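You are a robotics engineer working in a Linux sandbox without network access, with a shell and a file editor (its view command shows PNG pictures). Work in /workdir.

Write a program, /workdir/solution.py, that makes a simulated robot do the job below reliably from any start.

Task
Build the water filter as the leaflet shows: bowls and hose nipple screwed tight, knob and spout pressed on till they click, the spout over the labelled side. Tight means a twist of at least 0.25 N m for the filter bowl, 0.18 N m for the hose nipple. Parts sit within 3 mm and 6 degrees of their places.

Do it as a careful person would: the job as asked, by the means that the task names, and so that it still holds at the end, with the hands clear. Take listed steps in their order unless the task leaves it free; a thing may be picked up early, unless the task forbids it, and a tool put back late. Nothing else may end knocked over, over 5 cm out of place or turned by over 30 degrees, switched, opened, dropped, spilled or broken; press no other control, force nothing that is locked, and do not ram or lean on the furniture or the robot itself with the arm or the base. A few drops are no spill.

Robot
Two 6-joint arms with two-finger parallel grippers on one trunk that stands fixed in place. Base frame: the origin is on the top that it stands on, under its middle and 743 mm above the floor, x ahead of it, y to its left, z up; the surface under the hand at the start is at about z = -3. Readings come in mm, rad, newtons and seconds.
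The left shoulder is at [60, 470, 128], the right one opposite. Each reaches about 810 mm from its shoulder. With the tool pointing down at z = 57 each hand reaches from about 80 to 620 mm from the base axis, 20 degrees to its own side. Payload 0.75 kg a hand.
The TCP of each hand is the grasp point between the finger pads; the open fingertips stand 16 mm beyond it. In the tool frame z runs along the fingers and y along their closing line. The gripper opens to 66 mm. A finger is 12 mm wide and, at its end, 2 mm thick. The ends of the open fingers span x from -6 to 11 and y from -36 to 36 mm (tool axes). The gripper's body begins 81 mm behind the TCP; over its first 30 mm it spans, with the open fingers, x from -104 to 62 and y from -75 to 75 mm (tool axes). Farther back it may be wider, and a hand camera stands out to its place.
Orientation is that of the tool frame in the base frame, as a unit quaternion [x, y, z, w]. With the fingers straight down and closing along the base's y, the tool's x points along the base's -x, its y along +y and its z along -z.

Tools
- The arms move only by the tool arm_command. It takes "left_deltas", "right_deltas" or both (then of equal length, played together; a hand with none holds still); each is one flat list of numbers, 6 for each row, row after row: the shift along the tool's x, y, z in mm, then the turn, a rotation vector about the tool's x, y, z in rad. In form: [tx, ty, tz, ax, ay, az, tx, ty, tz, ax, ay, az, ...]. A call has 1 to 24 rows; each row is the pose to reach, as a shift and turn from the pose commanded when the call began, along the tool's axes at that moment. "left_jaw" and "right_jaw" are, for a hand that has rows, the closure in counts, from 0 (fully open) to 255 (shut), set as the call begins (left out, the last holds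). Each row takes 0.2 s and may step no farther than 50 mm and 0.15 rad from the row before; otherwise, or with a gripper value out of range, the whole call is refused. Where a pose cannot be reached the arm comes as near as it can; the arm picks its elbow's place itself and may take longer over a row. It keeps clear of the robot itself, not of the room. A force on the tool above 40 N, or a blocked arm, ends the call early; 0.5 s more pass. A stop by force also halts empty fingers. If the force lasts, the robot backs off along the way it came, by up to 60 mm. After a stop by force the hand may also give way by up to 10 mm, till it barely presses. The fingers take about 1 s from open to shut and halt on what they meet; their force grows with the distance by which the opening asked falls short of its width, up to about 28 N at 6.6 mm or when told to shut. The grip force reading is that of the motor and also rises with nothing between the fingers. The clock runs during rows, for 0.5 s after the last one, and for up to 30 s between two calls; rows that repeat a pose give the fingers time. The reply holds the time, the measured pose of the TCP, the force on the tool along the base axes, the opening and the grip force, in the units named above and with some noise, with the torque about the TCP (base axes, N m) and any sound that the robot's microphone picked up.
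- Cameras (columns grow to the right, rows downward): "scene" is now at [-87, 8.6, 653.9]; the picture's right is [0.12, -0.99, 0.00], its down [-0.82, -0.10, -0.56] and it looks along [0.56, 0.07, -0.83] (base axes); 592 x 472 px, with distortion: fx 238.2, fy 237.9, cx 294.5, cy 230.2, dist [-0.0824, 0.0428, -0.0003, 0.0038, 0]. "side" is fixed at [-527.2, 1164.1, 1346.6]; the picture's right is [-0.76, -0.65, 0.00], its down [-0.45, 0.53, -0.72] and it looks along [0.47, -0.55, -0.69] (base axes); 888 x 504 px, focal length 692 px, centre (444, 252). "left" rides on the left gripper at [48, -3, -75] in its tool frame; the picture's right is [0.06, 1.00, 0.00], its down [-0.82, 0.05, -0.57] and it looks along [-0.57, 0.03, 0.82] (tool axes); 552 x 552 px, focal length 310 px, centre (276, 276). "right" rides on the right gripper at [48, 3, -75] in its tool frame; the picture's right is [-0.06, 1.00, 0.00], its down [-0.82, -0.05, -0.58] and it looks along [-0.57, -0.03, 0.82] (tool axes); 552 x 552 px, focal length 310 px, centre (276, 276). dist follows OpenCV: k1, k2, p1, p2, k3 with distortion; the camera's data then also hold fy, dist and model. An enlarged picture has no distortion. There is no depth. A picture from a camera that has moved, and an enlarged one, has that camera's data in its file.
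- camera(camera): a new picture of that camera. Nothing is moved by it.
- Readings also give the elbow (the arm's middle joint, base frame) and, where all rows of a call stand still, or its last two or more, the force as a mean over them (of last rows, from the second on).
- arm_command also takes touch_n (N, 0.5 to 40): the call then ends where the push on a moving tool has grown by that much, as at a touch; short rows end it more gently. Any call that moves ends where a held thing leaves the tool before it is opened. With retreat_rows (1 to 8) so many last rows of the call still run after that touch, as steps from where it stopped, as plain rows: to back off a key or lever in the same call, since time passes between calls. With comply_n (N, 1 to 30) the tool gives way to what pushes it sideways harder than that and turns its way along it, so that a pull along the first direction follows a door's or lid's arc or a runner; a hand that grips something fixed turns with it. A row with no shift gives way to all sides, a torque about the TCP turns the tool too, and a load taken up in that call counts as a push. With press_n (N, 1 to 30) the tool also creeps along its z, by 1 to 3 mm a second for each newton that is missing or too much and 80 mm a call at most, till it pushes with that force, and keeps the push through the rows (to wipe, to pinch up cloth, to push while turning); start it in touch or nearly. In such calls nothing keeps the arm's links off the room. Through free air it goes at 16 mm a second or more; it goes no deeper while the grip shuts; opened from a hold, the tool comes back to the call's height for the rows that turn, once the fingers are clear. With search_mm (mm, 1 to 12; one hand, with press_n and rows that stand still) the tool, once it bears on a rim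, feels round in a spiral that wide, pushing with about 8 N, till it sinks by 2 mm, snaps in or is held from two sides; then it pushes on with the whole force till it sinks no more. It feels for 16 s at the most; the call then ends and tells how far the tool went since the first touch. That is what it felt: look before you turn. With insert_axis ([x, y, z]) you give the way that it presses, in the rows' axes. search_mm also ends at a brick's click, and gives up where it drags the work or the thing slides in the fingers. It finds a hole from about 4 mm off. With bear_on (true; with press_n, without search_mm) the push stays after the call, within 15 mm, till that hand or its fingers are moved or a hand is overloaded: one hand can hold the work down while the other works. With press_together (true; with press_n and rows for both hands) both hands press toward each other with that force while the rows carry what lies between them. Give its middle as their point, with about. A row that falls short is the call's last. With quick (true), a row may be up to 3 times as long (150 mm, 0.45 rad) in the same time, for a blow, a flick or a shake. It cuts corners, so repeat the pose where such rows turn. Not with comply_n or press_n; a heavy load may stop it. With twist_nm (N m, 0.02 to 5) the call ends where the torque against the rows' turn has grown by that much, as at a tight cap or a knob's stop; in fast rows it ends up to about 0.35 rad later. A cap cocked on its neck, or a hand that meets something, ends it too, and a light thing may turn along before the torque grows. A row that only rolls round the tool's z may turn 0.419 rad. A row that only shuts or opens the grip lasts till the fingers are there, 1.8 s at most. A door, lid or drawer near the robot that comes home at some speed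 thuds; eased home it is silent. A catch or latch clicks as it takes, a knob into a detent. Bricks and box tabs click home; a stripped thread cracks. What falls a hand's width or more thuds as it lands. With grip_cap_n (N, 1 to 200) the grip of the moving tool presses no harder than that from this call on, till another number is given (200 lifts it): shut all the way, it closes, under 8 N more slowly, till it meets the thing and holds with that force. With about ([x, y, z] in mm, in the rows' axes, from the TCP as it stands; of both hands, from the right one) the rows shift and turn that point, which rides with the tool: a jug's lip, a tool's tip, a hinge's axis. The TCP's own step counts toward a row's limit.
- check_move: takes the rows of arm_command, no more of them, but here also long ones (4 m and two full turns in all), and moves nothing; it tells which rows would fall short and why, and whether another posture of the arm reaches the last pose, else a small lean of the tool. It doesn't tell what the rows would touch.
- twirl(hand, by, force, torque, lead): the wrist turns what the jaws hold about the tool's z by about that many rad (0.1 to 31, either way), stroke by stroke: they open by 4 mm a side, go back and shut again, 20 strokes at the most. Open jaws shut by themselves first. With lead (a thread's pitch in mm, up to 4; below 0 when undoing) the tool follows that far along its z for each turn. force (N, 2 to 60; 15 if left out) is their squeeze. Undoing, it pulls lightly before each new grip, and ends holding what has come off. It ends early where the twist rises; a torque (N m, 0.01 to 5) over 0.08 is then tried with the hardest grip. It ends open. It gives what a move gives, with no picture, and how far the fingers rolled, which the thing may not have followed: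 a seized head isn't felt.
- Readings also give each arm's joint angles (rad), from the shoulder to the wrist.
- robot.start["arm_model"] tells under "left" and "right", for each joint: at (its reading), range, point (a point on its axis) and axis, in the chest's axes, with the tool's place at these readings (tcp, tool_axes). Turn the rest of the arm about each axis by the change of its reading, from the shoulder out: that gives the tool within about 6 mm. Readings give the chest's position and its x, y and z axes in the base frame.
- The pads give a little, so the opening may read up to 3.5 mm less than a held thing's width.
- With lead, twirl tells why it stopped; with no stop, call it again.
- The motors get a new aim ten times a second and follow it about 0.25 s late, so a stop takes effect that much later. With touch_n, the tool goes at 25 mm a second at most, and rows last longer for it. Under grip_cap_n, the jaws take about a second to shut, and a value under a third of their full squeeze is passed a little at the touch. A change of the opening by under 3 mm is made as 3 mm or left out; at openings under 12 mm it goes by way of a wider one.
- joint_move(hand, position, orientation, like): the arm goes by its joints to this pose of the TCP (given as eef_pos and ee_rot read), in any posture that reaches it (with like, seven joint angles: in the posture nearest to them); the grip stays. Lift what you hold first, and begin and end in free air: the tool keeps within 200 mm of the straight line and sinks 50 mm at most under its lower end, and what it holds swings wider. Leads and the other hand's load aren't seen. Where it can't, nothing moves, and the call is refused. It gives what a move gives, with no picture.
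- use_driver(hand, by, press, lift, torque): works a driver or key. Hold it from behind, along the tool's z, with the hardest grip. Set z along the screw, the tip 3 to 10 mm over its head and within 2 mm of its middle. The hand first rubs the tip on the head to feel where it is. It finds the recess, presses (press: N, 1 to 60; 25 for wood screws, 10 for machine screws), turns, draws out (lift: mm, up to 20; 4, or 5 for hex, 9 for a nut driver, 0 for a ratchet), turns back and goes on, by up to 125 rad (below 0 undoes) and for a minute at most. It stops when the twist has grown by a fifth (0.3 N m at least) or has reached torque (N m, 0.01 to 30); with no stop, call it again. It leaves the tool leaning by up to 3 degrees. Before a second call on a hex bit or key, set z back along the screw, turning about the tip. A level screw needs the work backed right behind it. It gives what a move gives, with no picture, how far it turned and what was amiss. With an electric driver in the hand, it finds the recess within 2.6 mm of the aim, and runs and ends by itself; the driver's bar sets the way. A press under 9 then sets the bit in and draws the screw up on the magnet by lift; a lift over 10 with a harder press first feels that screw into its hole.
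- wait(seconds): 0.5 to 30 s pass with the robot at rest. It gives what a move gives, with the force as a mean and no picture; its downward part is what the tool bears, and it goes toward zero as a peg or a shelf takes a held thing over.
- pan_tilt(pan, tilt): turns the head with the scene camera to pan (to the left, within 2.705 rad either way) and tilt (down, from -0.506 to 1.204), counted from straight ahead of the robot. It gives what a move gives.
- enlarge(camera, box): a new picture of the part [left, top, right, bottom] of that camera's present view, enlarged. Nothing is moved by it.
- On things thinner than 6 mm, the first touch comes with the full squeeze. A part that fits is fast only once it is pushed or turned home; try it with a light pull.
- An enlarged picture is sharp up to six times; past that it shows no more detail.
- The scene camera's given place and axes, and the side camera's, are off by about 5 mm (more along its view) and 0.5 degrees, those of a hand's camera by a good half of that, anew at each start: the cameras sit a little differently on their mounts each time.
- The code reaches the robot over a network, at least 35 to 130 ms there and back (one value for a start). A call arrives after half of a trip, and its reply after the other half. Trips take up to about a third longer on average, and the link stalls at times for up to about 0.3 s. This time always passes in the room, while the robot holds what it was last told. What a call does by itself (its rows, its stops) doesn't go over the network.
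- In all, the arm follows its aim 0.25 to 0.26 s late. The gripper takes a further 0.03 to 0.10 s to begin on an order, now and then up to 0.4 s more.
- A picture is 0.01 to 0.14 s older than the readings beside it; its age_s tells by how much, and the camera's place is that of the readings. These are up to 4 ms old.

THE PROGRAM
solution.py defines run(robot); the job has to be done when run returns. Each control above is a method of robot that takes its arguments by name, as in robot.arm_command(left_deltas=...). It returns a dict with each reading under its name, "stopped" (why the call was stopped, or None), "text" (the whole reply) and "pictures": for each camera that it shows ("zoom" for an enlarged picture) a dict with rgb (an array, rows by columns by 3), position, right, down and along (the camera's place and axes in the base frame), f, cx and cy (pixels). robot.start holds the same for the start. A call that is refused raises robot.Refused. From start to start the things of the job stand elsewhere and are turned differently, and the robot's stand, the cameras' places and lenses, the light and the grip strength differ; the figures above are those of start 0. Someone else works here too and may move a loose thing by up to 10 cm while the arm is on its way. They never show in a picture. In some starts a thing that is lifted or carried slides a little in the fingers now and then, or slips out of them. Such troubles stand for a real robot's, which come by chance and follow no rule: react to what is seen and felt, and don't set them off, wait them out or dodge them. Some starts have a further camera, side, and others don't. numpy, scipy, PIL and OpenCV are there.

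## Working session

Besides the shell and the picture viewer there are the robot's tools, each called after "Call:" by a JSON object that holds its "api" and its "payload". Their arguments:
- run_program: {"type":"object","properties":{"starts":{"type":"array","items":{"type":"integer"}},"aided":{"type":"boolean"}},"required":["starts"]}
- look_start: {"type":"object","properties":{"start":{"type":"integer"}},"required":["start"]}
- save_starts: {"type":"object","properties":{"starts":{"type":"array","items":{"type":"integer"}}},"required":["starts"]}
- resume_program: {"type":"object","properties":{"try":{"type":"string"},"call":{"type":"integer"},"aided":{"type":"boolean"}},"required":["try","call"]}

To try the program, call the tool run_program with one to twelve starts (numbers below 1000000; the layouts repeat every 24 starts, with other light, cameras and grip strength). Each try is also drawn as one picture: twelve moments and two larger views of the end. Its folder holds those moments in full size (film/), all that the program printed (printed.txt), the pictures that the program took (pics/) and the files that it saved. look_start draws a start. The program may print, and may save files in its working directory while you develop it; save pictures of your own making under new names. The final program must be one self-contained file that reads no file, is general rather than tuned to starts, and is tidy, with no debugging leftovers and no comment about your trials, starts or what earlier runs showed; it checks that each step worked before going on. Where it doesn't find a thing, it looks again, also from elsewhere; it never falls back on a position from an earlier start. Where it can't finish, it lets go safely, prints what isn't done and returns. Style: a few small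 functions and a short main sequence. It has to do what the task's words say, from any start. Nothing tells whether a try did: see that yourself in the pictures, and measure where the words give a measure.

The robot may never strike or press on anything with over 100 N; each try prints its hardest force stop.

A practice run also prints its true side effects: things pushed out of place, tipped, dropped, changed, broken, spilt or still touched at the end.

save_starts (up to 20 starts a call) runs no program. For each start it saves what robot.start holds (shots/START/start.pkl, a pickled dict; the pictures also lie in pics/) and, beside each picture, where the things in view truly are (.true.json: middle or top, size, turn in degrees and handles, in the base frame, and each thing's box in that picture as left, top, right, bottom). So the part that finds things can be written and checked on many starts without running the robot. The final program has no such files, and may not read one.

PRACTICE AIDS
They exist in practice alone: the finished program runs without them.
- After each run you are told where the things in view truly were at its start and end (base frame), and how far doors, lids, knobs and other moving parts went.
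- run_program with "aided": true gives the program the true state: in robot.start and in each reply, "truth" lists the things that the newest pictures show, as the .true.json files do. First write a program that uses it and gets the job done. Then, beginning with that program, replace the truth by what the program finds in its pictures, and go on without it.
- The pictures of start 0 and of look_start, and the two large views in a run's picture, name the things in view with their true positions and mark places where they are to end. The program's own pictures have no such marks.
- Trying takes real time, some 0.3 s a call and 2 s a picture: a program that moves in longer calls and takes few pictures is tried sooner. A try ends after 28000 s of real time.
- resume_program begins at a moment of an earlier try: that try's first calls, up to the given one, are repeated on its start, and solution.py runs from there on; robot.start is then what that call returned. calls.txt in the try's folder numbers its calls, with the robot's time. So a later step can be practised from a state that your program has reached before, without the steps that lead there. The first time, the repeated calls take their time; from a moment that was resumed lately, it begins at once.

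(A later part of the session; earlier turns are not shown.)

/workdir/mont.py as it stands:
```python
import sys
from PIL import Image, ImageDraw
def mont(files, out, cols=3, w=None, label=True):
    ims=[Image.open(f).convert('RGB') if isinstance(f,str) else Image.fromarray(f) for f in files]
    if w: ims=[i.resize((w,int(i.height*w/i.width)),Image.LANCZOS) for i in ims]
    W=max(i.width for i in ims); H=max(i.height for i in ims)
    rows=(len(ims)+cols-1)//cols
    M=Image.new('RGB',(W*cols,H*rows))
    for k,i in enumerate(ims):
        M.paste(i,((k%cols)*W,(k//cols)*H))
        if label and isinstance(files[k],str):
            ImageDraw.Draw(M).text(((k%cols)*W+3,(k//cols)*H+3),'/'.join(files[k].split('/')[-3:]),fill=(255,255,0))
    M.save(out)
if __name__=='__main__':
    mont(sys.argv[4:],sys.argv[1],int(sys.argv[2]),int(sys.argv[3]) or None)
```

```bash
cd /workdir; cat dev/m0.py dev/x0.py; cat dev/e8.py; cat dev/tools.py
```

```text
CAM = {'left': pose(Rot.from_matrix([[0.0607,-0.8157,-0.5753],[0.9982,0.05,0.0345],[0.0006,-0.5764,0.8172]]).as_matrix(),[48,-3,-75]),
       'right': pose(Rot.from_matrix([[-0.0607,-0.8157,-0.5753],[0.9982,-0.05,-0.0345],[-0.0006,-0.5764,0.8172]]).as_matrix(),[48,3,-75])}
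D6 = np.array([1, 1, 1] + [np.pi / 180] * 3)
CAL = dict(leftoff=[-.359,.616,.012,1.406,2.357,1.68], leftcam=[-2.07,-.02,-.66,.066,.099,.19], leftbase=[7.87,1.75,.80,-.166,-.438,0], rightoff=[.193,.048,.327,-.603,-.737,-2.959], rightcam=[.15,-.56,-5.41,-.374,-.146,.053], rightbase=[-1.31,1.0,.90,-.055,-.136,0])
HEAD = pose(rz(np.radians(-3.72)), [298.55, 103.68, 36.30]); TABLE = -3.0
hp = lambda x, y, z=0: (HEAD @ [x, y, z, 1])[:3]
def shift(x=0, y=0, z=0): return pose(np.eye(3), [x, y, z])
def up(T, d): return shift(z=d) @ T
class Arm:
    def __init__(s, b, h):
        s.b, s.h = b, h
        S = shift(60, -470 * SIGN[h], 128)
        s.base = S @ unvec(CAL[h + 'base'] * D6) @ inv(S); s.off = np.radians(CAL[h + 'off']); s.mount = CAM[h] @ unvec(CAL[h + 'cam'] * D6)
        s.bias = np.zeros(6); s.band = np.radians([.4, .55, .4, .1, .14, .3]); s.way = np.zeros(6); s.goal = s.pose()
    def angles(s, T):
        q = ik(s.h, inv(s.base) @ T); return None if q is None else q - s.off
    def read(s): return ik(s.h, s.b.read(s.h), False)
    def pose(s): return s.base @ fk(s.h, s.read() + s.off)
    def sag(s, q): return np.radians(grav(s.h, q) * [0, .16, .18, 0, .6, 0]) + s.bias
    def err(s):
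        T = s.pose(); return np.r_[T[:3, 3] - s.goal[:3, 3], np.degrees(Rot.from_matrix(T[:3, :3] @ s.goal[:3, :3].T).as_rotvec())]
    def follow(s, Q, jaw=None, learn=True, **kw):
        at = s.read(); P = []
        for q in Q:
            s.way = np.sign(q - at) * (abs(q - at) > np.radians(.08)); at = np.where(s.way != 0, q, at)
            P.append(fk(s.h, q - s.sag(q) + s.band * s.way))
        r = s.b.rows(s.h, P, jaw, **kw); s.goal = s.base @ fk(s.h, Q[-1] + s.off)
        if learn and not r['stopped']:
            e = (s.read() - Q[-1]) * abs(s.way); s.bias += .5 * e; s.band = np.clip(s.band - .15 * e * s.way, 0, .02)
        return r
    def line(s, T, step=30, **kw):
        A = s.goal; v = vec(inv(A) @ T); n = max(1, int(np.ceil(max(np.linalg.norm(v[:3]) / step, np.linalg.norm(v[3:]) / .1))))
        return s.follow([s.angles(A @ unvec(v * (i + 1) / n)) for i in range(n)], **kw)
    def joint(s, T, **kw):
        a, c = s.angles(s.goal), s.angles(T); n = 1
        while True:
            Q = [a + (c - a) * i / n for i in range(n + 1)]; P = [fk(s.h, q) for q in Q]
            D = np.array([vec(inv(x) @ y) for x, y in zip(P, P[1:])])
            if np.linalg.norm(D[:, :3], axis=1).max() < 35 and np.linalg.norm(D[:, 3:], axis=1).max() < .1: return s.follow(Q[1:], **kw)
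            n += 1
    def settle(s, tol=.6, tag=''):
        E = [s.err()]
        for k in range(6):
            if np.linalg.norm(E[-1][:2]) < tol and abs(E[-1][2]) < 2 * tol: break
            s.line(s.goal); E.append(s.err())
        print(' settle', tag, len(E) - 1, E[0], E[-1])
    def sync(s):
        q = s.angles(s.goal); T = fk(s.h, q - s.sag(q)); s.b.cmd[s.h] = T
        return s.b.call('joint_move', hand=s.h, position=T[:3, 3].tolist(), orientation=Rot.from_matrix(T[:3, :3]).as_quat().tolist())
    def jaw(s, w, **kw):
        return s.b.rows(s.h, [s.b.cmd[s.h]], int(round(255 * (1 - w / 66))), **kw)
    def say(s, tag):
        r = s.b.r; h = s.h
        print(tag, 'n', s.b.n, 't', r['t'], 'err', s.err(), 'F', np.array(r[h + '_force']), 'M', r[h + '_ft_torque'], 'w', r[h + '_opening'], 'g', r[h + '_gripper_force'], r['stopped'], r.get('sound', ''))
    def zoom(s, X, half):
        Y = inv(s.pose() @ s.mount) @ np.r_[X, 1]; u = Y[:2] / Y[2] * 309.5 + 276; r = min(max(half / Y[2] * 309.5, 46), 275); u = np.clip(u, r, 552 - r)
        return s.b.call('enlarge', camera=s.h, box=[int(u[0] - r), int(u[1] - r), int(u[0] + r), int(u[1] + r)])
def grip(h, p, tilt=0., roll=0., lean=None, x=3.5, z=13):
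    return tool(h, p, tilt, roll, lean) @ shift(-x, 0, -z)
def truth(r, name):
    for t in (r.get('truth') or []):
        if name in t['name']: print('  truth', t['name'], t['centre'], 'head', (inv(HEAD) @ np.r_[t['centre'], 1])[:3], 'yaw', t['yaw'], 'tilt', t['tilt'])
def extra(r):
    print('  text:', [l for l in r['text'].split('\n') if not l.startswith(('left_', 'right_', 'chest', 'head', 'left joints', 'right joints'))])
def begin(b):
    A = {h: Arm(b, h) for h in SIGN}
    for a in A.values(): a.sync()
    return A['left'], A['right']
def about(c, a): return shift(*c) @ pose(rz(a), [0, 0, 0]) @ shift(*-np.array(c))
def tr(r, name, near):
    T = [t for t in (r.get('truth') or []) if name in t['name']]
    if not T: print('  none'); return
    t = min(T, key=lambda t: np.linalg.norm(np.array(t['centre']) - near)); print('  truth', t['name'], t['centre'], 'head', (inv(HEAD) @ np.r_[t['centre'], 1])[:3], 'yaw', t['yaw'], 'tilt', t['tilt'])
def pick(a, G, w, lift, pre=30, cap=200):
    a.joint(up(G, lift), jaw=255 * (1 - w / 66)); a.line(up(G, pre)); a.settle(1., 'pre'); a.line(G, step=12)
    a.jaw(0, grip_cap_n=cap); a.say('shut'); a.line(up(G, lift), step=20)
def put(a, P, hi, pre, name, X, half, zs=(0,)):
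    a.joint(up(P, hi)); a.line(up(P, pre + 4)); a.settle(.8, 'pre'); tr(a.zoom(X, half), name, X)
    for z in zs: a.line(up(P, z), step=5, learn=False); a.say('z %.1f' % z); news(a.b.r)
def news(r):
    x = [l for l in r['text'].split('\n') if not l.startswith(('left_', 'right_', 'chest', 'head', 'left joints', 'right joints', 't:'))]
    if x: print('  NEWS', x)
def leave(a, w, hi, name, X, half):
    a.jaw(w); news(a.b.r); a.line(up(a.goal, hi)); tr(a.zoom(X, half), name, X)
def screw(a, P, c, z, w, name, twist):
    b = a.b; q = a.angles(up(P, z))
    for stroke in range(7):
        n = 14; A = b.cmd[a.h]
        r = b.rows(a.h, [A @ pose(rz(.41 * k), [0, 0, 0]) for k in range(1, n + 1)], twist_nm=twist); news(r)
        rolled = (a.read()[5] - q[5]) * SIGN[a.h]; zz = a.pose()[2, 3] - P[2, 3]
        print('stroke', stroke, 'rolled %.2f z %.1f' % (rolled, zz), 'F', r[a.h + '_force'], 'M', r[a.h + '_ft_torque'], r[a.h + '_opening'], r['t'])
        b.cmd[a.h] = A @ pose(rz(rolled), [0, 0, 0])
        tr(a.zoom(c, 45), name, c)
        if r['stopped']: break
        a.jaw(w); A = b.cmd[a.h]; b.rows(a.h, [A @ pose(rz(-rolled * k / 15), [0, 0, 0]) for k in range(1, 16)])
        a.goal = up(P, zz); a.settle(.8); a.jaw(0); a.line(up(P, zz - 2.5), learn=False)
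    a.goal = a.pose()
def main(b):
    L, R = begin(b)
    R.line(up(R.goal, 100))
    G = grip('right', [119, -180, TABLE + 13]); pick(R, G, 50, 110, 25); rel = inv(R.pose()) @ shift(119, -180, TABLE); rel[1, 3] = 0
    X = hp(26.5, -188.3, 0); P = grip('right', X + [0, 0, 13]); P = shift(*(X - (P @ rel)[:3, 3])) @ P
    put(R, P, 60, 23, 'knob', X + [0, 0, 20], 40, ())
    for z in (23, 20, 17, 14, 11): R.line(up(P, z), step=2); R.say('z %d' % z); news(b.r)
    leave(R, 50, 35, 'knob', X + [0, 0, 20], 40)
    Q = grip('right', X + [0, 0, 33], z=17); R.line(up(Q, 8), jaw=255); R.line(up(Q, 2))
    for z in range(-2, -24, -3):
        R.line(up(Q, z), learn=False); R.say('z %d' % z); news(b.r)
        if b.r['stopped'] or 'click' in b.r['text'] or b.r['right_force'][2] > 30: break
    R.line(up(Q, 30)); R.line(up(Q, 60), jaw=0); tr(R.zoom(X + [0, 0, 20], 40), 'knob', X); R.sync()
    O = pose(rz(np.radians(183)) @ ry(.035), [338.3, -301.6, 17]); G = O @ pose(rz(np.radians(-90)) @ ry(np.pi - .96), [0, 0, 45]) @ shift(-3.5, 0, -14)
    A = G @ shift(0, 0, -50); R.line(up(R.goal, 150)); R.joint(up(A, 170), jaw=130); R.line(A); R.settle(.8); R.zoom((O @ [0, 0, 30, 1])[:3], 45); b.call('camera', camera='right')
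    R.line(G, step=12); R.settle(.8); R.jaw(0); R.say('shut'); rel = inv(R.pose()) @ O; R.line(up(G, 70), step=15)
    tr(R.zoom((R.pose() @ rel @ [0, 0, 25, 1])[:3], 35), 'spout', [300, -300, 100])
    X = hp(-37.3, -188.2, 0); P = pose(rz(np.radians(180 - 3.72)), X) @ inv(rel)
    put(R, P, 70, 20, 'spout', X + [0, 0, 25], 35, ())
    for z in (20, 17, 14, 11, 8): R.line(up(P, z), step=2); R.say('z %d' % z); news(b.r)
    tr(R.zoom(X + [0, 0, 25], 35), 'spout', X)
    for z in range(5, -30, -3):
        R.line(up(P, z), learn=False); R.say('z %d' % z); news(b.r)
        if b.r['stopped'] or 'click' in b.r['text'] or b.r['right_force'][2] > 30: break
    tr(R.zoom(X + [0, 0, 25], 35), 'spout', X)
    R.line(up(P, 3), learn=False); R.jaw(30); R.line(up(P, 8) @ shift(0, 0, -60)); tr(R.zoom(X + [0, 0, 25], 45), 'spout', X)
import glob, pickle, json, sys
import numpy as np, cv2
from PIL import Image
sys.path.insert(0,'/workdir/dev'); sys.path.insert(0,'/workdir')
from mont import mont
def load(run):
    d = glob.glob(f'/workdir/runs/{run:03d}_*')[0] if isinstance(run,int) else run
    log = pickle.load(open(d + '/log.pkl', 'rb'))
    files = sorted(glob.glob(d + '/pics/*.png'), key=lambda f: int(f.split('/')[-1].split('_')[0]))
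    files = [f for f in files if not f.split('/')[-1].startswith('000_')]
    out = []; k = 0
    for e in log[1:]:
        for name, p in e['r']['pictures'].items():
            while k < len(files):
                j = json.load(open(files[k][:-3] + 'json')); k += 1
                if np.allclose(j['position'], p['position'], atol=0.11) and abs(j['cx']-p['cx'])<0.11: break
            else: continue
            p = dict(p); p['file'] = files[k-1]; p['cam'] = e['kw'].get('camera'); p['state'] = e['last']; p['n'] = e['n']; p['cmd']=e['cmd']; p['truth']=e['r'].get('truth'); p['kind']=name
            out.append(p)
    return log, out
def rgb(p): return np.array(Image.open(p['file']).convert('RGB'))
def camT(p):
    T = np.eye(4); R = np.c_[p['right'], p['down'], p['along']]; u, _, v = np.linalg.svd(R); T[:3, :3] = u @ v; T[:3, 3] = p['position']; return T
def back(p, uv, z):
    T = camT(p); d = T[:3, :3] @ [(uv[0] - p['cx']) / p['f'], (uv[1] - p['cy']) / p['f'], 1]
    return T[:3, 3] + d * (z - T[2, 3]) / d[2]
```

```bash
cd /workdir; cat dev/ba3.py; echo -------; cat dev/ba4.py; echo -------; cat dev/ba6.py; echo ------; cat dev/sp.py
```

```text
"""joint bundle on start 0: geometry + kinematics"""
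import sys; sys.path.insert(0,'/workdir/dev')
from tools import *
from base import *
exec(open('/workdir/dev/k0.py').read())
def sample(img, uv):
    return cv2.remap(img, uv[..., 0].astype(np.float32), uv[..., 1].astype(np.float32), cv2.INTER_LINEAR, borderMode=cv2.BORDER_REPLICATE)
def proj(p, T, X):
    Y = (X - T[:3, 3]) @ T[:3, :3]
    return Y[:, :2] / np.maximum(Y[:, 2:], 1) * p['f'] + [p['cx'] - .5, p['cy'] - .5]
G0 = dict(Ro=39.3, Ri=34.8, H=14.4, Hi=13, rs=7.1, hs=15, rt=4.5, ht=21, x0=-69, x1=56.6, y0=-227.7, y1=216.3, ze=-.5, lx0=-64.5, lx1=-53.2, ly=31.3, zl=.3,
          inx=0, iny=185, inr=11, inh=20, inri=7.5, inhi=18.5, oux=-37, ouy=-188, our=15, ouh=19, ouri=9, stx=27, sty=-188, str=12.5, sth=8, stpr=4, stph=26,
          hx=294, hy=104, hz=31.5, hyaw=-3.4, pitch=101.,
          f_zt=16, f_xa=4, f_xb=-5, f_sa=.3, f_sb=.3, f_in=.09, f_yo=1.5, f_so=.35, f_y0=0.)
for h in SIGN:
    for i in range(6): G0[f'{h}_o{i}'] = np.degrees(OFF[h][i]); G0[f'{h}_c{i}'] = 0.
    for i in range(1,5): G0[f'{h}_g{i}'] = 0.; 
    for i in range(6): G0[f'{h}_b{i}'] = 0.; 
for i in range(6): G0[f'scene_c{i}'] = 0.
D = np.array([1, 1, 1, np.pi / 180, np.pi / 180, np.pi / 180])
th = np.arange(72) * 2 * np.pi / 72
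C = np.c_[np.cos(th), np.sin(th), 0 * th]
def headT(G): return pose(rz(np.radians(G['hyaw'])), [G['hx'], G['hy'], G['hz']])
def mount(G, h): return CAM[h] @ unvec(np.array([G[f'{h}_c{i}'] for i in range(6)]) * D)
def cam(G, p):
    h = p['cam']
    if h == 'scene': return camT(p) @ unvec(np.array([G[f'scene_c{i}'] for i in range(6)]) * D)
    if 'q' not in p:
        p['q'] = ik(h, camT(p) @ inv(CAM[h])); p['g'] = grav(h, p['q'])
        p['lag']=np.degrees(p['q']-ik(h,p['cmd'][h]))-np.array([0,.17,.18,0,0,0])*p['g']
    dq = np.array([G[f'{h}_o{i}'] + G.get(f'{h}_g{i}', 0) * p['g'][i] + G[f'{h}_b{i}']*np.tanh(p['lag'][i]/.2) for i in range(6)])
    return fk(h, p['q'] + np.radians(dq)) @ mount(G, h)
def head_model(G):
    P = []; N = []; K = []; ch = []
    def circ(c, r, z, out, kind, chan, st=1):
        P.append((C * r + [c[0], c[1], z])[::st]); N.append(out * C[::st]); K.extend([kind] * len(C[::st])); ch.extend([chan] * len(C[::st]))
    for y in (G['pitch'], 0, -G['pitch']):
        circ((0, y), G['Ro'], G['H'], 1, 0, 0); circ((0, y), G['Ro'], 0, 1, 1, 0)
        circ((0, y), G['Ri'], G['Hi'], -1, 5, 0); circ((0, y), G['Ri'], 0, -1, 6, 0)
        circ((0, y), G['rs'], 0, 1, 2, 0, 3); 
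    def seg(a, b, n, out, kind, chan):
        t = (np.arange(n) + .5)[:, None] / n
        P.append(np.array(a) * (1 - t) + np.array(b) * t); N.append(np.tile(out, (n, 1))); K.extend([kind] * n); ch.extend([chan] * n)
    x0, x1, y0, y1, z = G['x0'], G['x1'], G['y0'], G['y1'], G['ze']
    seg((x0, y0 + 8, z), (x0, y1 - 8, z), 50, (-1, 0, 0), 0, 1); seg((x1, y0 + 8, z), (x1, y1 - 8, z), 50, (1, 0, 0), 0, 1)
    seg((x0 + 8, y0, z), (x1 - 8, y0, z), 16, (0, -1, 0), 0, 1); seg((x0 + 8, y1, z), (x1 - 8, y1, z), 16, (0, 1, 0), 0, 1)
    for y in (0, -G['pitch']):
        a, b, l, z = G['lx0'], G['lx1'], G['ly'], G['zl']
        seg((a, y - l + 4, z), (a, y + l - 4, z), 12, (-1, 0, 0), 4, 2); seg((b, y - l + 4, z), (b, y + l - 4, z), 12, (1, 0, 0), 4, 2)
        seg((a + 3, y - l, z), (b - 3, y - l, z), 3, (0, -1, 0), 4, 2); seg((a + 3, y + l, z), (b - 3, y + l, z), 3, (0, 1, 0), 4, 2)
    H = headT(G)
    return np.vstack(P) @ H[:3, :3].T + H[:3, 3], np.vstack(N) @ H[:3, :3].T, np.array(K), np.array(ch)
def chans(p):
    if 'ch' not in p:
        im = rgb(p).astype(np.float32); r, g, b = im[..., 0], im[..., 1], im[..., 2]
        p['ch'] = [cv2.GaussianBlur(x, (0, 0), .7).astype(np.float16) for x in ((b - r) * 1.0, b * .7, -b * .7)]
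        p['dark'] = cv2.dilate((im.max(2) < 50).astype(np.uint8), np.ones((7, 7)))
    return [c.astype(np.float32) for c in p['ch']]
def visible(p, T, M):
    P, N, K, ch = M; v = T[:3, 3] - P; v /= np.linalg.norm(v, axis=1)[:, None]
    face = (N * v).sum(1)
    ok = np.select([K == 0, K == 5, K == 1, K == 6, K == 2], [face < -0.03, (face < -0.03) & (face > -.6) & (v[:, 2] > .6), face > .05, (face > .05) & (v[:, 2] > .6), (face > .1) & (v[:, 2] > .7)], True)
    uv = proj(p, T, P); tang = np.cross([0, 0, 1], N); d = proj(p, T, P + tang * .1) - uv
    n = np.c_[d[:, 1], -d[:, 0]]; n /= np.linalg.norm(n, axis=1)[:, None] + 1e-9
    n *= np.sign(((proj(p, T, P + N * .1) - uv) * n).sum(1))[:, None]
    h, w = chans(p)[0].shape
    ok &= (uv[:, 0] > 6) & (uv[:, 1] > 6) & (uv[:, 0] < w - 6) & (uv[:, 1] < h - 6) & (v[:, 2] > 0.3) & (((P - T[:3, 3]) @ T[:3, 2]) > 20)
    return np.where(ok)[0], uv[ok], n[ok], ch[ok]
def edges(p, T, M, L):
    idx, uv, n, ch = visible(p, T, M); s = np.arange(-L - 1.5, L + 1.6, .5)
    if len(idx) < 3: return idx[:0], uv[:0], n[:0]
    pts = uv[:, None] + n[:, None] * s[None, :, None]
    prof = np.choose(ch[:, None], [sample(c, pts) for c in chans(p)])
    d = prof[:, :-4] - prof[:, 4:]; k = np.argmax(d[:, 1:-1], 1) + 1; i = np.arange(len(k))
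    a, b, c = d[i, k - 1], d[i, k], d[i, k + 1]
    off = s[k + 2] + .5 * np.clip(.5 * (a - c) / np.minimum(a - 2 * b + c, -1e-6), -1, 1)
    e = uv + n * off[:, None]
    ok = (b > 15) & ((sample(p['dark'], e[:, None])[:, 0] < .1) | (ch == 2)) & (b >= a) & (b >= c)
    return idx[ok], e[ok], n[ok]
def solve(G, V, Ds, keys, prior, L, noise, its=3):
    M = head_model(G); E = [edges(p, cam(G, p) @ unvec(d * D), M, L * min(3, (p['f'] / 309.5) ** .7) if p['cam'] != 'scene' else L) for p, d in zip(V, Ds)]
    for it in range(its):
        Gs = [G] + [dict(G, **{k: G[k] + .01}) for k in keys]; Ms = [head_model(g)[0] for g in Gs]; ng = len(keys)
        A = np.zeros((ng + 6 * len(V),) * 2); bb = np.zeros(len(A)); R = []
        for j, k in enumerate(keys):
            s = prior(k); A[j, j] += 1 / s ** 2; bb[j] -= (G[k] - G0[k]) / s ** 2
        for i, (p, d, e) in enumerate(zip(V, Ds, E)):
            f = lambda T, M: ((proj(p, T, M[e[0]]) - e[1]) * e[2]).sum(1)
            T0 = cam(G, p); U = unvec(d * D); r = f(T0 @ U, Ms[0])
            J = np.array([(f((cam(g, p) if k.startswith(p['cam']) else T0) @ U, M) - r) / .01 for k, g, M in zip(keys, Gs[1:], Ms[1:])] + [(f(T0 @ unvec((d + np.eye(6)[k] * .01) * D), Ms[0]) - r) / .01 for k in range(6)]).T
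            z = 1 if p['cam'] == 'scene' else (p['f'] / 309.5) ** .5
            w = 1 / (1 + (r / z / max(.3, L / 6)) ** 2) / (.7 * z) ** 2; ix = np.r_[:ng, ng + 6 * i:ng + 6 * i + 6]
            A[np.ix_(ix, ix)] += J.T @ (J * w[:, None]); bb[ix] -= J.T @ (r * w); R.append(r / z)
            ix = ix[-6:]; nz = noise * (1 if p['cam'] != 'scene' else .01); A[ix, ix] += 1 / nz ** 2; bb[ix] -= d / nz ** 2
        x = np.linalg.solve(A, bb); G = dict(G, **{k: G[k] + x[j] for j, k in enumerate(keys)}); Ds = Ds + x[ng:].reshape(-1, 6)
    return G, Ds, R
def prior(k):
    if '_c' in k: return 2 if int(k[-1]) < 3 else .2
    if '_o' in k: return 3
    if '_g' in k: return .5
    if '_b' in k: return .2
    return 10
def views():
    V = []
    for run in (3, 4, 5):
        for p in load(run)[1]:
            if p['cam'] == 'side' or p['kind'] == 'scene' or (p['cam'] == 'scene' and run != 3): continue
            if run == 5 and (p['cam'] == 'right' and p['n'] > 6 or p['cam'] == 'left' and p['state']['left_opening'] < 60): continue
            if len(visible(p, cam(G0, p), head_model(G0))[0]) > 60: V.append(p)
            else: p.pop('ch'); p.pop('dark')
    return V
if __name__ == '__main__':
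    V = views(); print(len(V)); Ds = np.zeros((len(V), 6)); G = dict(G0)
    kin = [k for k in G if '_o' in k or '_c' in k] + ['hx', 'hy', 'hz', 'hyaw']
    geo = 'Ro Ri H Hi rs x0 x1 y0 y1 ze lx0 lx1 ly zl pitch'.split()
    nz = np.array([1, 1, 1, .3, .3, .3])
    for L, keys, s in ((8, kin, 1), (6, kin, 1), (5, kin + geo, 1), (3, kin + geo, .5), (2, kin + geo, .3), (2, kin + geo, .3)):
        G, Ds, R = solve(G, V, Ds, keys, prior, L, nz * s, 2)
        print(L, np.median(abs(np.concatenate(R))), 'noise', np.sqrt((Ds ** 2).mean(0)))
    print({k: round(float(G[k]), 2) for k in kin + geo})
    pickle.dump((G, Ds), open('/workdir/tmp/ba3.pkl', 'wb'))
    for extra in (['_g'], ['_g', '_b']):
        ks = [k for k in G if any(e in k for e in extra)]
        G2, Ds2, R = solve(G, V, Ds, kin + geo + ks, prior, 2, nz * .3, 3)
        print(extra, np.median(abs(np.concatenate(R))), 'noise', np.sqrt((Ds2 ** 2).mean(0))); print({k: round(float(G2[k]), 2) for k in kin + geo+ks})
    pickle.dump((G2, Ds2), open('/workdir/tmp/ba3b.pkl', 'wb'))
-------
"""profile fits on start 0"""
from ba3 import *
G, Ds = pickle.load(open('/workdir/tmp/ba3.pkl', 'rb'))
ALL = [p for run in (3, 4) for p in load(run)[1] if p['cam'] != 'side' and p['kind'] != 'scene' and not (p['cam'] == 'scene' and run != 3)]
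for p in ALL: p['T'] = cam(G, p)
H = headT(G)
def outline(prof, eye, creases, n=48):
    prof = np.array(prof, float); d = np.roll(prof, -1, 0) - prof; L = np.linalg.norm(d, axis=1); nr = np.c_[d[:, 1], -d[:, 0]] / L[:, None]
    a = np.arange(n) * 2 * np.pi / n; c = np.c_[np.cos(a), np.sin(a), 0 * a]; Z = np.array([0, 0, 1.]); out = []
    for i, (r, z) in enumerate(prof):
        na, nb = nr[i - 1], nr[i]
        if r > 0 and na[0] * nb[1] - na[1] * nb[0] > 0:
            P = c * r + Z * z; v = eye - P; v /= np.linalg.norm(v, axis=1)[:, None]
            A, B = c * na[0] + Z * na[1], c * nb[0] + Z * nb[1]; fa, fb = (A * v).sum(1), (B * v).sum(1)
            ok = (fa * fb < 0) | ((i in creases) & (fa > 0) & (fb > 0))
            N = np.cross(np.cross(Z, c), v); N *= np.sign((N * (A + B)).sum(1))[:, None]
            for k in np.where(ok)[0]: out.append((i, 0, a[k], *N[k], *(A + B)[k]))
        if nb[0] > .3 and L[i] > 3:
            x = (nb[0] * r - nb[1] * (eye[2] - z)) / (nb[0] * np.hypot(*eye[:2]))
            if abs(x) < 1:
                for s in (-1, 1):
                    an = np.arctan2(eye[1], eye[0]) + s * np.arccos(x); N = [nb[0] * np.cos(an), nb[0] * np.sin(an), nb[1]]
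                    for t in np.linspace(0, 1, int(L[i] / 2) + 2)[1:-1]: out.append((i, t, an, *N, *N))
    o = np.array(out); P = pts(prof, o)
    mask = np.zeros((800, 200), np.uint8); cv2.fillPoly(mask, [np.round(prof * 4 + [0, 40]).astype(np.int32)], 1)
    v = eye - P; v /= np.linalg.norm(v, axis=1)[:, None]
    Q = (P + .45 * o[:, 6:] / np.linalg.norm(o[:, 6:], axis=1)[:, None])[:, None] + v[:, None] * np.arange(2, 150, 1.)[None, :, None]
    hit = mask[np.clip(np.round(Q[..., 2] * 4 + 40), 0, 799).astype(int), np.clip(np.round(np.hypot(Q[..., 0], Q[..., 1]) * 4), 0, 199).astype(int)].any(1)
    return o[~hit]
def pts(prof, o):
    prof = np.array(prof, float); i = o[:, 0].astype(int); rz_ = prof[i] * (1 - o[:, 1:2]) + np.roll(prof, -1, 0)[i] * o[:, 1:2]
    return np.c_[rz_[:, 0] * np.cos(o[:, 2]), rz_[:, 0] * np.sin(o[:, 2]), rz_[:, 1]]
def uedges(p, P, N, Lmm):
    im = cv2.GaussianBlur(rgb(p).astype(np.float32), (0, 0), .8); T = p['T']; uv = proj(p, T, P); n = (N @ T[:3, :3])[:, :2]; n /= np.linalg.norm(n, axis=1)[:, None]
    k = p['f'] / np.median((P - T[:3, 3]) @ T[:3, 2]); L = max(1.5, Lmm * k); s = np.arange(-L - 1.5, L + 1.6, .5)
    pr = sample(im, uv[:, None] + n[:, None] * s[None, :, None]); d = np.linalg.norm(pr[:, :-4] - pr[:, 4:], axis=2)
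    j = np.argmax(d[:, 1:-1] * (1 - .5 * (s[3:-3] / L) ** 2), 1) + 1; i = np.arange(len(j)); a, b, c = d[i, j - 1], d[i, j], d[i, j + 1]
    e = uv + n * (s[j + 2] + .5 * np.clip(.5 * (a - c) / np.minimum(a - 2 * b + c, -1e-6), -1, 1))[:, None]
    ok = (b > 7) & (b >= a) & (b >= c) & (uv > 5).all(1) & (uv[:, 0] < im.shape[1] - 5) & (uv[:, 1] < im.shape[0] - 5)
    return ok, e, n, k
def fitprof(name, fn, g, places, creases=(), fixed=(), minpx=1.0, pz=.3):
    keys = [k for k in g if k not in fixed]; places = np.array(places, float); pl0 = places.copy(); g0 = dict(g)
    if pz < 10:
        grid = np.stack(np.meshgrid(*[np.arange(-5, 5.1, .5)] * 3), -1).reshape(-1, 3)
        for j, c in enumerate(places):
            sc = np.zeros(len(grid))
            for p in ALL:
                Y = inv(p['T']) @ np.r_[c + [0, 0, np.array(fn(**g))[:, 1].mean()], 1]
                if Y[2] < 30 or p['f'] / Y[2] < minpx: continue
                u = Y[:2] / Y[2] * p['f'] + [p['cx'], p['cy']]
                if (u < 0).any() or (u > 560).any(): continue
                o = outline(fn(**g), p['T'][:3, 3] - c, creases); P = pts(fn(**g), o) + c; n = (o[:, 3:6] @ p['T'][:3, :3])[:, :2]; n /= np.linalg.norm(n, axis=1)[:, None]
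                k = p['f'] / Y[2]; im = cv2.GaussianBlur(rgb(p).astype(np.float32), (0, 0), max(.8, .4 * k))
                uv = proj(p, p['T'], (P[None] + grid[:, None]).reshape(-1, 3)).reshape(len(grid), -1, 2); e = max(1, .5 * k)
                sc += np.minimum(np.linalg.norm(sample(im, uv + n * e) - sample(im, uv - n * e), axis=2), 20).mean(1)
            places[j] = c + grid[np.argmax(sc)]
        pl0 = places.copy(); pz = .1
    for Lmm in (1.5, 1.5, 1, .7):
        E = []
        for j, c in enumerate(places):
            for p in ALL:
                Y = inv(p['T']) @ np.r_[c + [0, 0, np.array(fn(**g))[:, 1].mean()], 1]
                if Y[2] < 30 or p['f'] / Y[2] < minpx: continue
                u = Y[:2] / Y[2] * p['f'] + [p['cx'], p['cy']]
                if (u < 0).any() or (u > 560).any(): continue
                o = outline(fn(**g), p['T'][:3, 3] - c, creases); ok, e, n, k = uedges(p, pts(fn(**g), o) + c, o[:, 3:6], Lmm)
                if ok.mean() > .4: E.append((j, p, o[ok], e[ok], n[ok], k))
        from scipy.optimize import least_squares
        def f(x):
            pr = fn(**dict(g, **dict(zip(keys, x)))); pl = x[len(keys):].reshape(-1, 3)
            return np.concatenate([((proj(p, p['T'], pts(pr, o) + pl[j]) - e) * n).sum(1) / k ** .5 for j, p, o, e, n, k in E] + [((pl - pl0) * [.05, .05, pz]).ravel(), (x[:len(keys)] - [g0[k] for k in keys]) * .1])
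        r = least_squares(f, np.r_[[g[k] for k in keys], places.ravel()], loss='cauchy', f_scale=.3 * Lmm, max_nfev=30)
        g = dict(g, **dict(zip(keys, r.x))); places = r.x[len(keys):].reshape(-1, 3)
    print(name, len(E), 'res %.2f' % np.median(abs(r.fun)), {k: round(float(v), 2) for k, v in g.items()}, '\n   ', places.round(1).tolist(), (inv(H) @ np.r_[places[0], 1])[:3])
    ims = []
    for j, p, o, e, n, k in sorted(E, key=lambda e: -e[5])[:2]:
        im = rgb(p); uv = proj(p, p['T'], pts(fn(**g), outline(fn(**g), p['T'][:3, 3] - places[j], creases)) + places[j])
        for u in uv: cv2.circle(im, tuple(np.round(u * 16).astype(int)), 20, (255, 255, 0), -1, cv2.LINE_AA, 4)
        lo, hi = uv.min(0), uv.max(0); m = (lo + hi) / 2; h = (hi - lo).max() * .6
        ims.append(cv2.warpAffine(im, np.array([[150 / h, 0, 150 - m[0] * 150 / h], [0, 150 / h, 150 - m[1] * 150 / h]]), (300, 300), flags=cv2.INTER_AREA))
    return ims
hp = lambda x, y: (H @ [x, y, 0, 1])[:3]
if __name__ == '__main__':
    I = []
    I += fitprof('cart', lambda ri, r, h: [(ri, 0), (r, 0), (r, h), (ri, h)], dict(ri=9, r=22.5, h=106.4), [(412, 197, -3), (477, 290, -3), (475, 401, -3)], (2, 3))
    I += fitprof('plug', lambda a, z1, r, z2, b, h: [(0, 0), (a - 1, 0), (a, 2), (a, z1), (r, z1), (r, z2), (b, z2), (b, h), (0, h)], dict(a=8, z1=11, r=16, z2=14.5, b=6.5, h=27), [(95, -93, -3), (423, -52, -3), (290, -177, -3)], pz=3)
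    I += fitprof('sieve', lambda a, z1, r, z2, b, h: [(0, 0), (a, 0), (a, z1), (r, z1), (r, z2), (b, z2), (b, h), (0, h)], dict(a=6.8, z1=14, r=10.5, z2=18, b=4.7, h=29), [(418, 310, -3)], pz=3)
    I += fitprof('nipple', lambda r, z1, r2, z2, b, c, h: [(0, 0), (r, 0), (r, z1), (r2, z2), (b, z2), (b, 33), (b + .7, 33.1), (b, 40), (b + .7, 40.1), (c, h), (0, h)], dict(r=15.5, z1=26, r2=13, z2=28, b=4.7, c=4.2, h=47), [(345, 463, -3)], pz=3)
    I += fitprof('knob', lambda r, z1, r2, h: [(0, 0), (r, 0), (r, z1), (r2, h), (0, h)], dict(r=16, z1=21.5, r2=14, h=23.4), [(119, -180, -3)], pz=3)
    I += fitprof('collar', lambda ri, r, r2, h: [(ri, 0), (r, 0), (r2, h), (ri, h)], dict(ri=27, r=32, r2=33, h=19), [(416, 57, -3), (510, -7, -3), (425, -155, -3)], (3,), pz=3)
    I += fitprof('cap', lambda r0, r, z, h: [(0, z), (r0, z), (r, h), (0, h)], dict(r0=20.5, r=20, z=128, h=149), [(416, 57, -3), (510, -7, -3), (425, -155, -3)], pz=3)
    I += fitprof('seal', lambda R, r: [(R + r * np.cos(a), 2 + r * np.sin(a)) for a in np.arange(12) * np.pi / 6], dict(R=30.5, r=2), [(241, 495, 14), (239, 414, 14)], minpx=.8)
    I += fitprof('inlet', lambda ri, r, h, hi: [(ri, 0), (r, 0), (r, h), (ri + 1.5, h), (ri, hi)], dict(ri=7.5, r=11, h=20, hi=18.5), [hp(0, 185)], (4,), pz=30)
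    I += fitprof('outlet', lambda ri, r, h, hi: [(ri, 0), (r, 0), (r, h), (ri + 2, h), (ri, hi)], dict(ri=7.5, r=15, h=19, hi=17), [hp(-37, -188)], (2, 3), pz=30)
    I += fitprof('stem', lambda r, h, a, h2, b, h3: [(0, 0), (r, 0), (r, h), (a, h), (a, h2), (b, h3), (0, h3)], dict(r=12.5, h=8, a=4.2, h2=19.5, b=2.8, h3=22.5), [hp(27, -188)], (2,), pz=30)
    I += fitprof('spigot', lambda a, h2, b, h3: [(0, 0), (a, 0), (a, h2), (b, h3), (0, h3)], dict(a=7.4, h2=15, b=4.8, h3=20), [hp(0, 101), hp(0, 0), hp(0, -101)], pz=30)
    mont(I[:16]+I[20:22], '/workdir/tmp/a.png', 6)
-------
src=open('ba5.py').read(); exec(src[:src.index('for extra,usetruth')])
R5=load(5)[1]
FE=[(0,1),(1,2),(2,3),(3,0),(0,4),(1,5),(2,6),(3,7)]
def wedge(g,w,side):
    zt,xa,xb,sa,sb,y0,t0,ki,ko=g; V=[]
    for d in (0,35):
        V+=[(xa+sa*d,w/2+y0+ki*d,zt-d),(xa+sa*d,w/2+y0+t0+ko*d,zt-d),(xb-sb*d,w/2+y0+t0+ko*d,zt-d),(xb-sb*d,w/2+y0+ki*d,zt-d)]
    return np.array(V)*[1,side,1]
def fing(g,w,eye):
    out=[]
    for side in (1,-1):
        V=wedge(g,w,side); c=V.mean(0)
        for a,b in FE:
            N=np.cross(V[b]-V[a],eye-V[a]); N/=np.linalg.norm(N); d=(V-V[a])@N
            if d.min()>-1e-6: N=-N
            elif d.max()>1e-6: continue
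            for t in np.linspace(0,1,int(np.linalg.norm(V[b]-V[a]))+2)[1:-1]: out.append((side,a,b,t,*N))
    return np.array(out)
def fpts(g,w,o):
    V=wedge(g,w,1); P=V[o[:,1].astype(int)]*(1-o[:,3:4])+V[o[:,2].astype(int)]*o[:,3:4]; P[:,1]*=o[:,0]; return P
X0['fing']=np.array([16,5,-5,.3,.3,-.5,1.2,.09,.42]); X0['leftbase']=np.array([7.66,1.31,1.1,0,-.33,0]); X0['leftoff']=np.array([-.36,.5,.04,1.36,2.33,1.4]); X0['leftcam']=np.array([-1.1,0,-.9,0,0,0])
X0['rightbase']=np.array([-.28,.39,1.05,-.13,0,0]);X0['rightoff']=np.array([.24,-.12,.37,-.58,-.75,-2.8]);X0['rightcam']=np.array([1.4,-.6,-5.1,-.35,-.2,-.1]); X0['head']=np.array([298.606,103.603,36.247,-3.763,1.0]); X0['things']=tr.copy(); X0['scene']=np.array([5.2,1.71,2.69,.28,-.21,0])
def toolT(X,h,q):
    S=pose(np.eye(3),[60,-470*SIGN[h],128]); return S@unvec(X[h+'base']*D)@inv(S)@fk(h,q+np.radians(X[h+'off']))
FV=[]
for p in R5:
    s=p['state']
    if p['cam']=='right' and p['kind']=='zoom':
        FV.append((p,'cross',ik('right',camT(p)@inv(CAM['right'])),ik('left',pose(Rot.from_quat(s['left_ee_rot']).as_matrix(),s['left_eef_pos'])),s['left_opening']))
for p in R5+ALL[:50]:
    if p['cam'] in SIGN and (p['kind']!='zoom' or p['cam']=='left' and '005_' in p['file']):
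        w=p['state'][p['cam']+'_opening']
        w={10:66*35/255,19:66*75/255,30:66*115/255,40:66*155/255,53:66*205/255}.get(int(w),w)
        if 12<w: FV.append((p,'own',0,0,w))
def relT(X,v):
    p,kind,qr,ql,w=v
    return CAM[p['cam']]@unvec(X[p['cam']+'cam']*D) if kind=='own' else inv(toolT(X,'left',ql))@toolT(X,'right',qr)@CAM['right']@unvec(X['rightcam']*D)
keys=['head','scene','things','fing']+[h+k for h in SIGN for k in ['off','cam','base']]
def unpack(x):
    X=dict(X0);k=0
    for key in keys: X[key]=x[k:k+len(X0[key])];k+=len(X0[key])
    return X
x=np.concatenate([X0[k] for k in keys])
for Lmm in (4,3,2,1,.7,.5):
    X=unpack(x); EF=[]
    for v in FV:
        p=dict(v[0],T=relT(X,v)); o=fing(X['fing'],v[4],p['T'][:3,3])
        if v[1]=='own': o=o[~((o[:,1]>=0)&(o[:,2]>3)&(o[:,3]>.75))]
        ok,e,n,k=uedges(p,fpts(X['fing'],v[4],o),o[:,4:],Lmm); EF.append((v,o[ok],e[ok],n[ok],k))
    def f(x):
        X=unpack(x)
        return np.r_[res(X)*.4,np.concatenate([((proj(v[0],relT(X,v),fpts(X['fing'],v[4],o))-e)*n).sum(1)/k**.5*.3/max(1,Lmm) for v,o,e,n,k in EF])],np.r_[(X['things']-tr),X['leftbase'][5]*10,X['rightbase'][5]*10]
    for it in range(3):
        r,pr=f(x); J=np.array([(np.concatenate(f(x+np.eye(len(x))[k]*1e-3))-np.r_[r,pr])/1e-3 for k in range(len(x))]).T; w=np.r_[1/(1+(r/.2)**2),np.ones(len(pr))]
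        x=x-np.linalg.solve(J.T@(J*w[:,None])+1e-3*np.eye(len(x)),J.T@(np.r_[r,pr]*w))
    X=unpack(x); print(Lmm,X['fing'],np.median(abs(r[len(res(X)):])))
print({k:np.round(X[k],3).tolist() for k in keys if k!='things'})
pickle.dump(X,open('/workdir/tmp/ba6.pkl','wb'))
I=[]
for v in [FV[i] for i in (0,2,3,7,10,30,33,37,-1)]:
    im=rgb(v[0]); T=relT(X,v); o=fing(X['fing'],v[4],T[:3,3])
    for u in proj(v[0],T,fpts(X['fing'],v[4],o)): cv2.circle(im,tuple(np.round(u*16).astype(int)),20,(255,0,0),-1,cv2.LINE_AA,4)
    I.append(im)
mont(I,'/workdir/tmp/a.png',5,360)
------
from tools import *
from base import *
from scipy.optimize import least_squares
exec(open('m0.py').read())
def camw(p):
    T=camT(p); h=p['cam']
    if h=='scene': return T@unvec(np.array([4.9,1.61,2.86,.268,-.196,0])*D6)
    S=shift(60,-470*SIGN[h],128); q=ik(h,T@inv(CAM[h]),False)
    return S@unvec(CAL[h+'base']*D6)@inv(S)@fk(h,q+np.radians(CAL[h+'off']))@CAM[h]@unvec(CAL[h+'cam']*D6)
def proj(p,P):
    Y=(P-p['T'][:3,3])@p['T'][:3,:3]; return Y[...,:2]/Y[...,2:]*p['f']+[p['cx']-.5,p['cy']-.5]
def ray(p,u): d=p['T'][:3,:3]@[(u[0]+.5-p['cx'])/p['f'],(u[1]+.5-p['cy'])/p['f'],1]; return p['T'][:3,3],d/np.linalg.norm(d)
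def tri(L):
    A=sum(np.eye(3)-np.outer(d,d) for o,d in L); return np.linalg.solve(A,sum((np.eye(3)-np.outer(d,d))@o for o,d in L))
if __name__=='__main__':
    P={p['file'].split('/')[-3][:3]+p['file'].split('/')[-1][:3]:p for r in (3,4) for p in load(r)[1] if p['cam']!='side'}
    for p in P.values(): p['T']=camw(p)
    a,b=P['003009'],P['004070']; ka=rgb(a).shape[1]/700; kb=rgb(b).shape[1]/700
    for n,u,v in (('collar top',(365,331),(329,231)),('tip',(494,357),(429,385)),('boss top',(345,353),(333,170))):
        print(n,tri([ray(a,np.array(u)*ka),ray(b,np.array(v)*kb)]))
    print([k for k,p in P.items() if p['cam']!='scene' and (abs(proj(p,np.array([320,-303,150.]))-276)<250).all()])
    def line(g):
        x,y,z,yaw,tx,ty,z1,Ra,end,r,rc,hc=g
        s=[(0,0,t) for t in np.linspace(40,z1,30)]+[(Ra-Ra*np.cos(t),0,z1+Ra*np.sin(t)) for t in np.linspace(0,np.pi,30)[1:]]+[(2*Ra,0,z1-t) for t in np.linspace(0,end,6)[1:]]
        T=pose(rz(yaw)@rx(tx)@ry(ty),[x,y,z]); return np.array(s)@T[:3,:3].T+T[:3,3],T
    def sil(g,p):
        C,T=line(g); t=np.gradient(C,axis=0); n=np.cross(t,C-p['T'][:3,3]); n/=np.linalg.norm(n,axis=1)[:,None]
        return np.r_[C+n*g[9],C-n*g[9]],np.r_[n,-n]
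    g=np.array([338.5,-304.6,17,np.radians(183),0,.035,140,32,15,5.5,13,20])
    V=[a,b]+[P[k] for k in P if P[k]['cam']=='right' and P[k]['kind']!='zoom' and (abs(proj(P[k],np.array([320,-303,150.]))-276)<200).all()]
    for L in (5,4,3,2,1.5,1):
        E=[]
        for p in V:
            X,N=sil(g,p); u=proj(p,X); n=proj(p,X+N*.1)-u; k=np.linalg.norm(n,axis=1)*10; n/=k[:,None]/10; s=np.linspace(-1,1,41)*max(L*k.mean(),2)
            im=cv2.GaussianBlur(rgb(p).astype(np.float32),(0,0),.8); sm=lambda q: cv2.remap(im,q[...,0].astype(np.float32),q[...,1].astype(np.float32),cv2.INTER_LINEAR)
            Q=u[:,None]+n[:,None]*s[None,:,None]; d=np.linalg.norm(sm(Q+n[:,None])-sm(Q-n[:,None]),axis=2); j=np.argmax(np.minimum(d,40)*(1-.3*(s/s[-1])**2)+.1*d,1)
            E.append((p,u+n*s[j,None],n,k))
        f=lambda g:np.concatenate([((proj(p,sil(g,p)[0])-e)*n).sum(1)/k**.5 for p,e,n,k in E]+[[g[2]-17,g[8]-15,g[10]-13,g[11]-20]])
        g=least_squares(f,g,loss='cauchy',f_scale=L*.3,x_scale='jac').x; print(g[:3],np.degrees(g[3:6]),g[6:])
    I=[]
    for p in V[:3]:
        im=rgb(p); T=line(g)[1]; an=np.linspace(0,6.28,30)
        for X in np.r_[sil(g,p)[0],np.concatenate([np.c_[r*np.cos(an),r*np.sin(an),z+0*an]@T[:3,:3].T+T[:3,3] for r,z in((13,14),(13,34))])]: cv2.circle(im,tuple(np.round(proj(p,X)*16).astype(int)),16,(0,255,0),-1,cv2.LINE_AA,4)
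        I.append(im)
    mont(I[:2],'/workdir/tmp/a.png',2,780)
```

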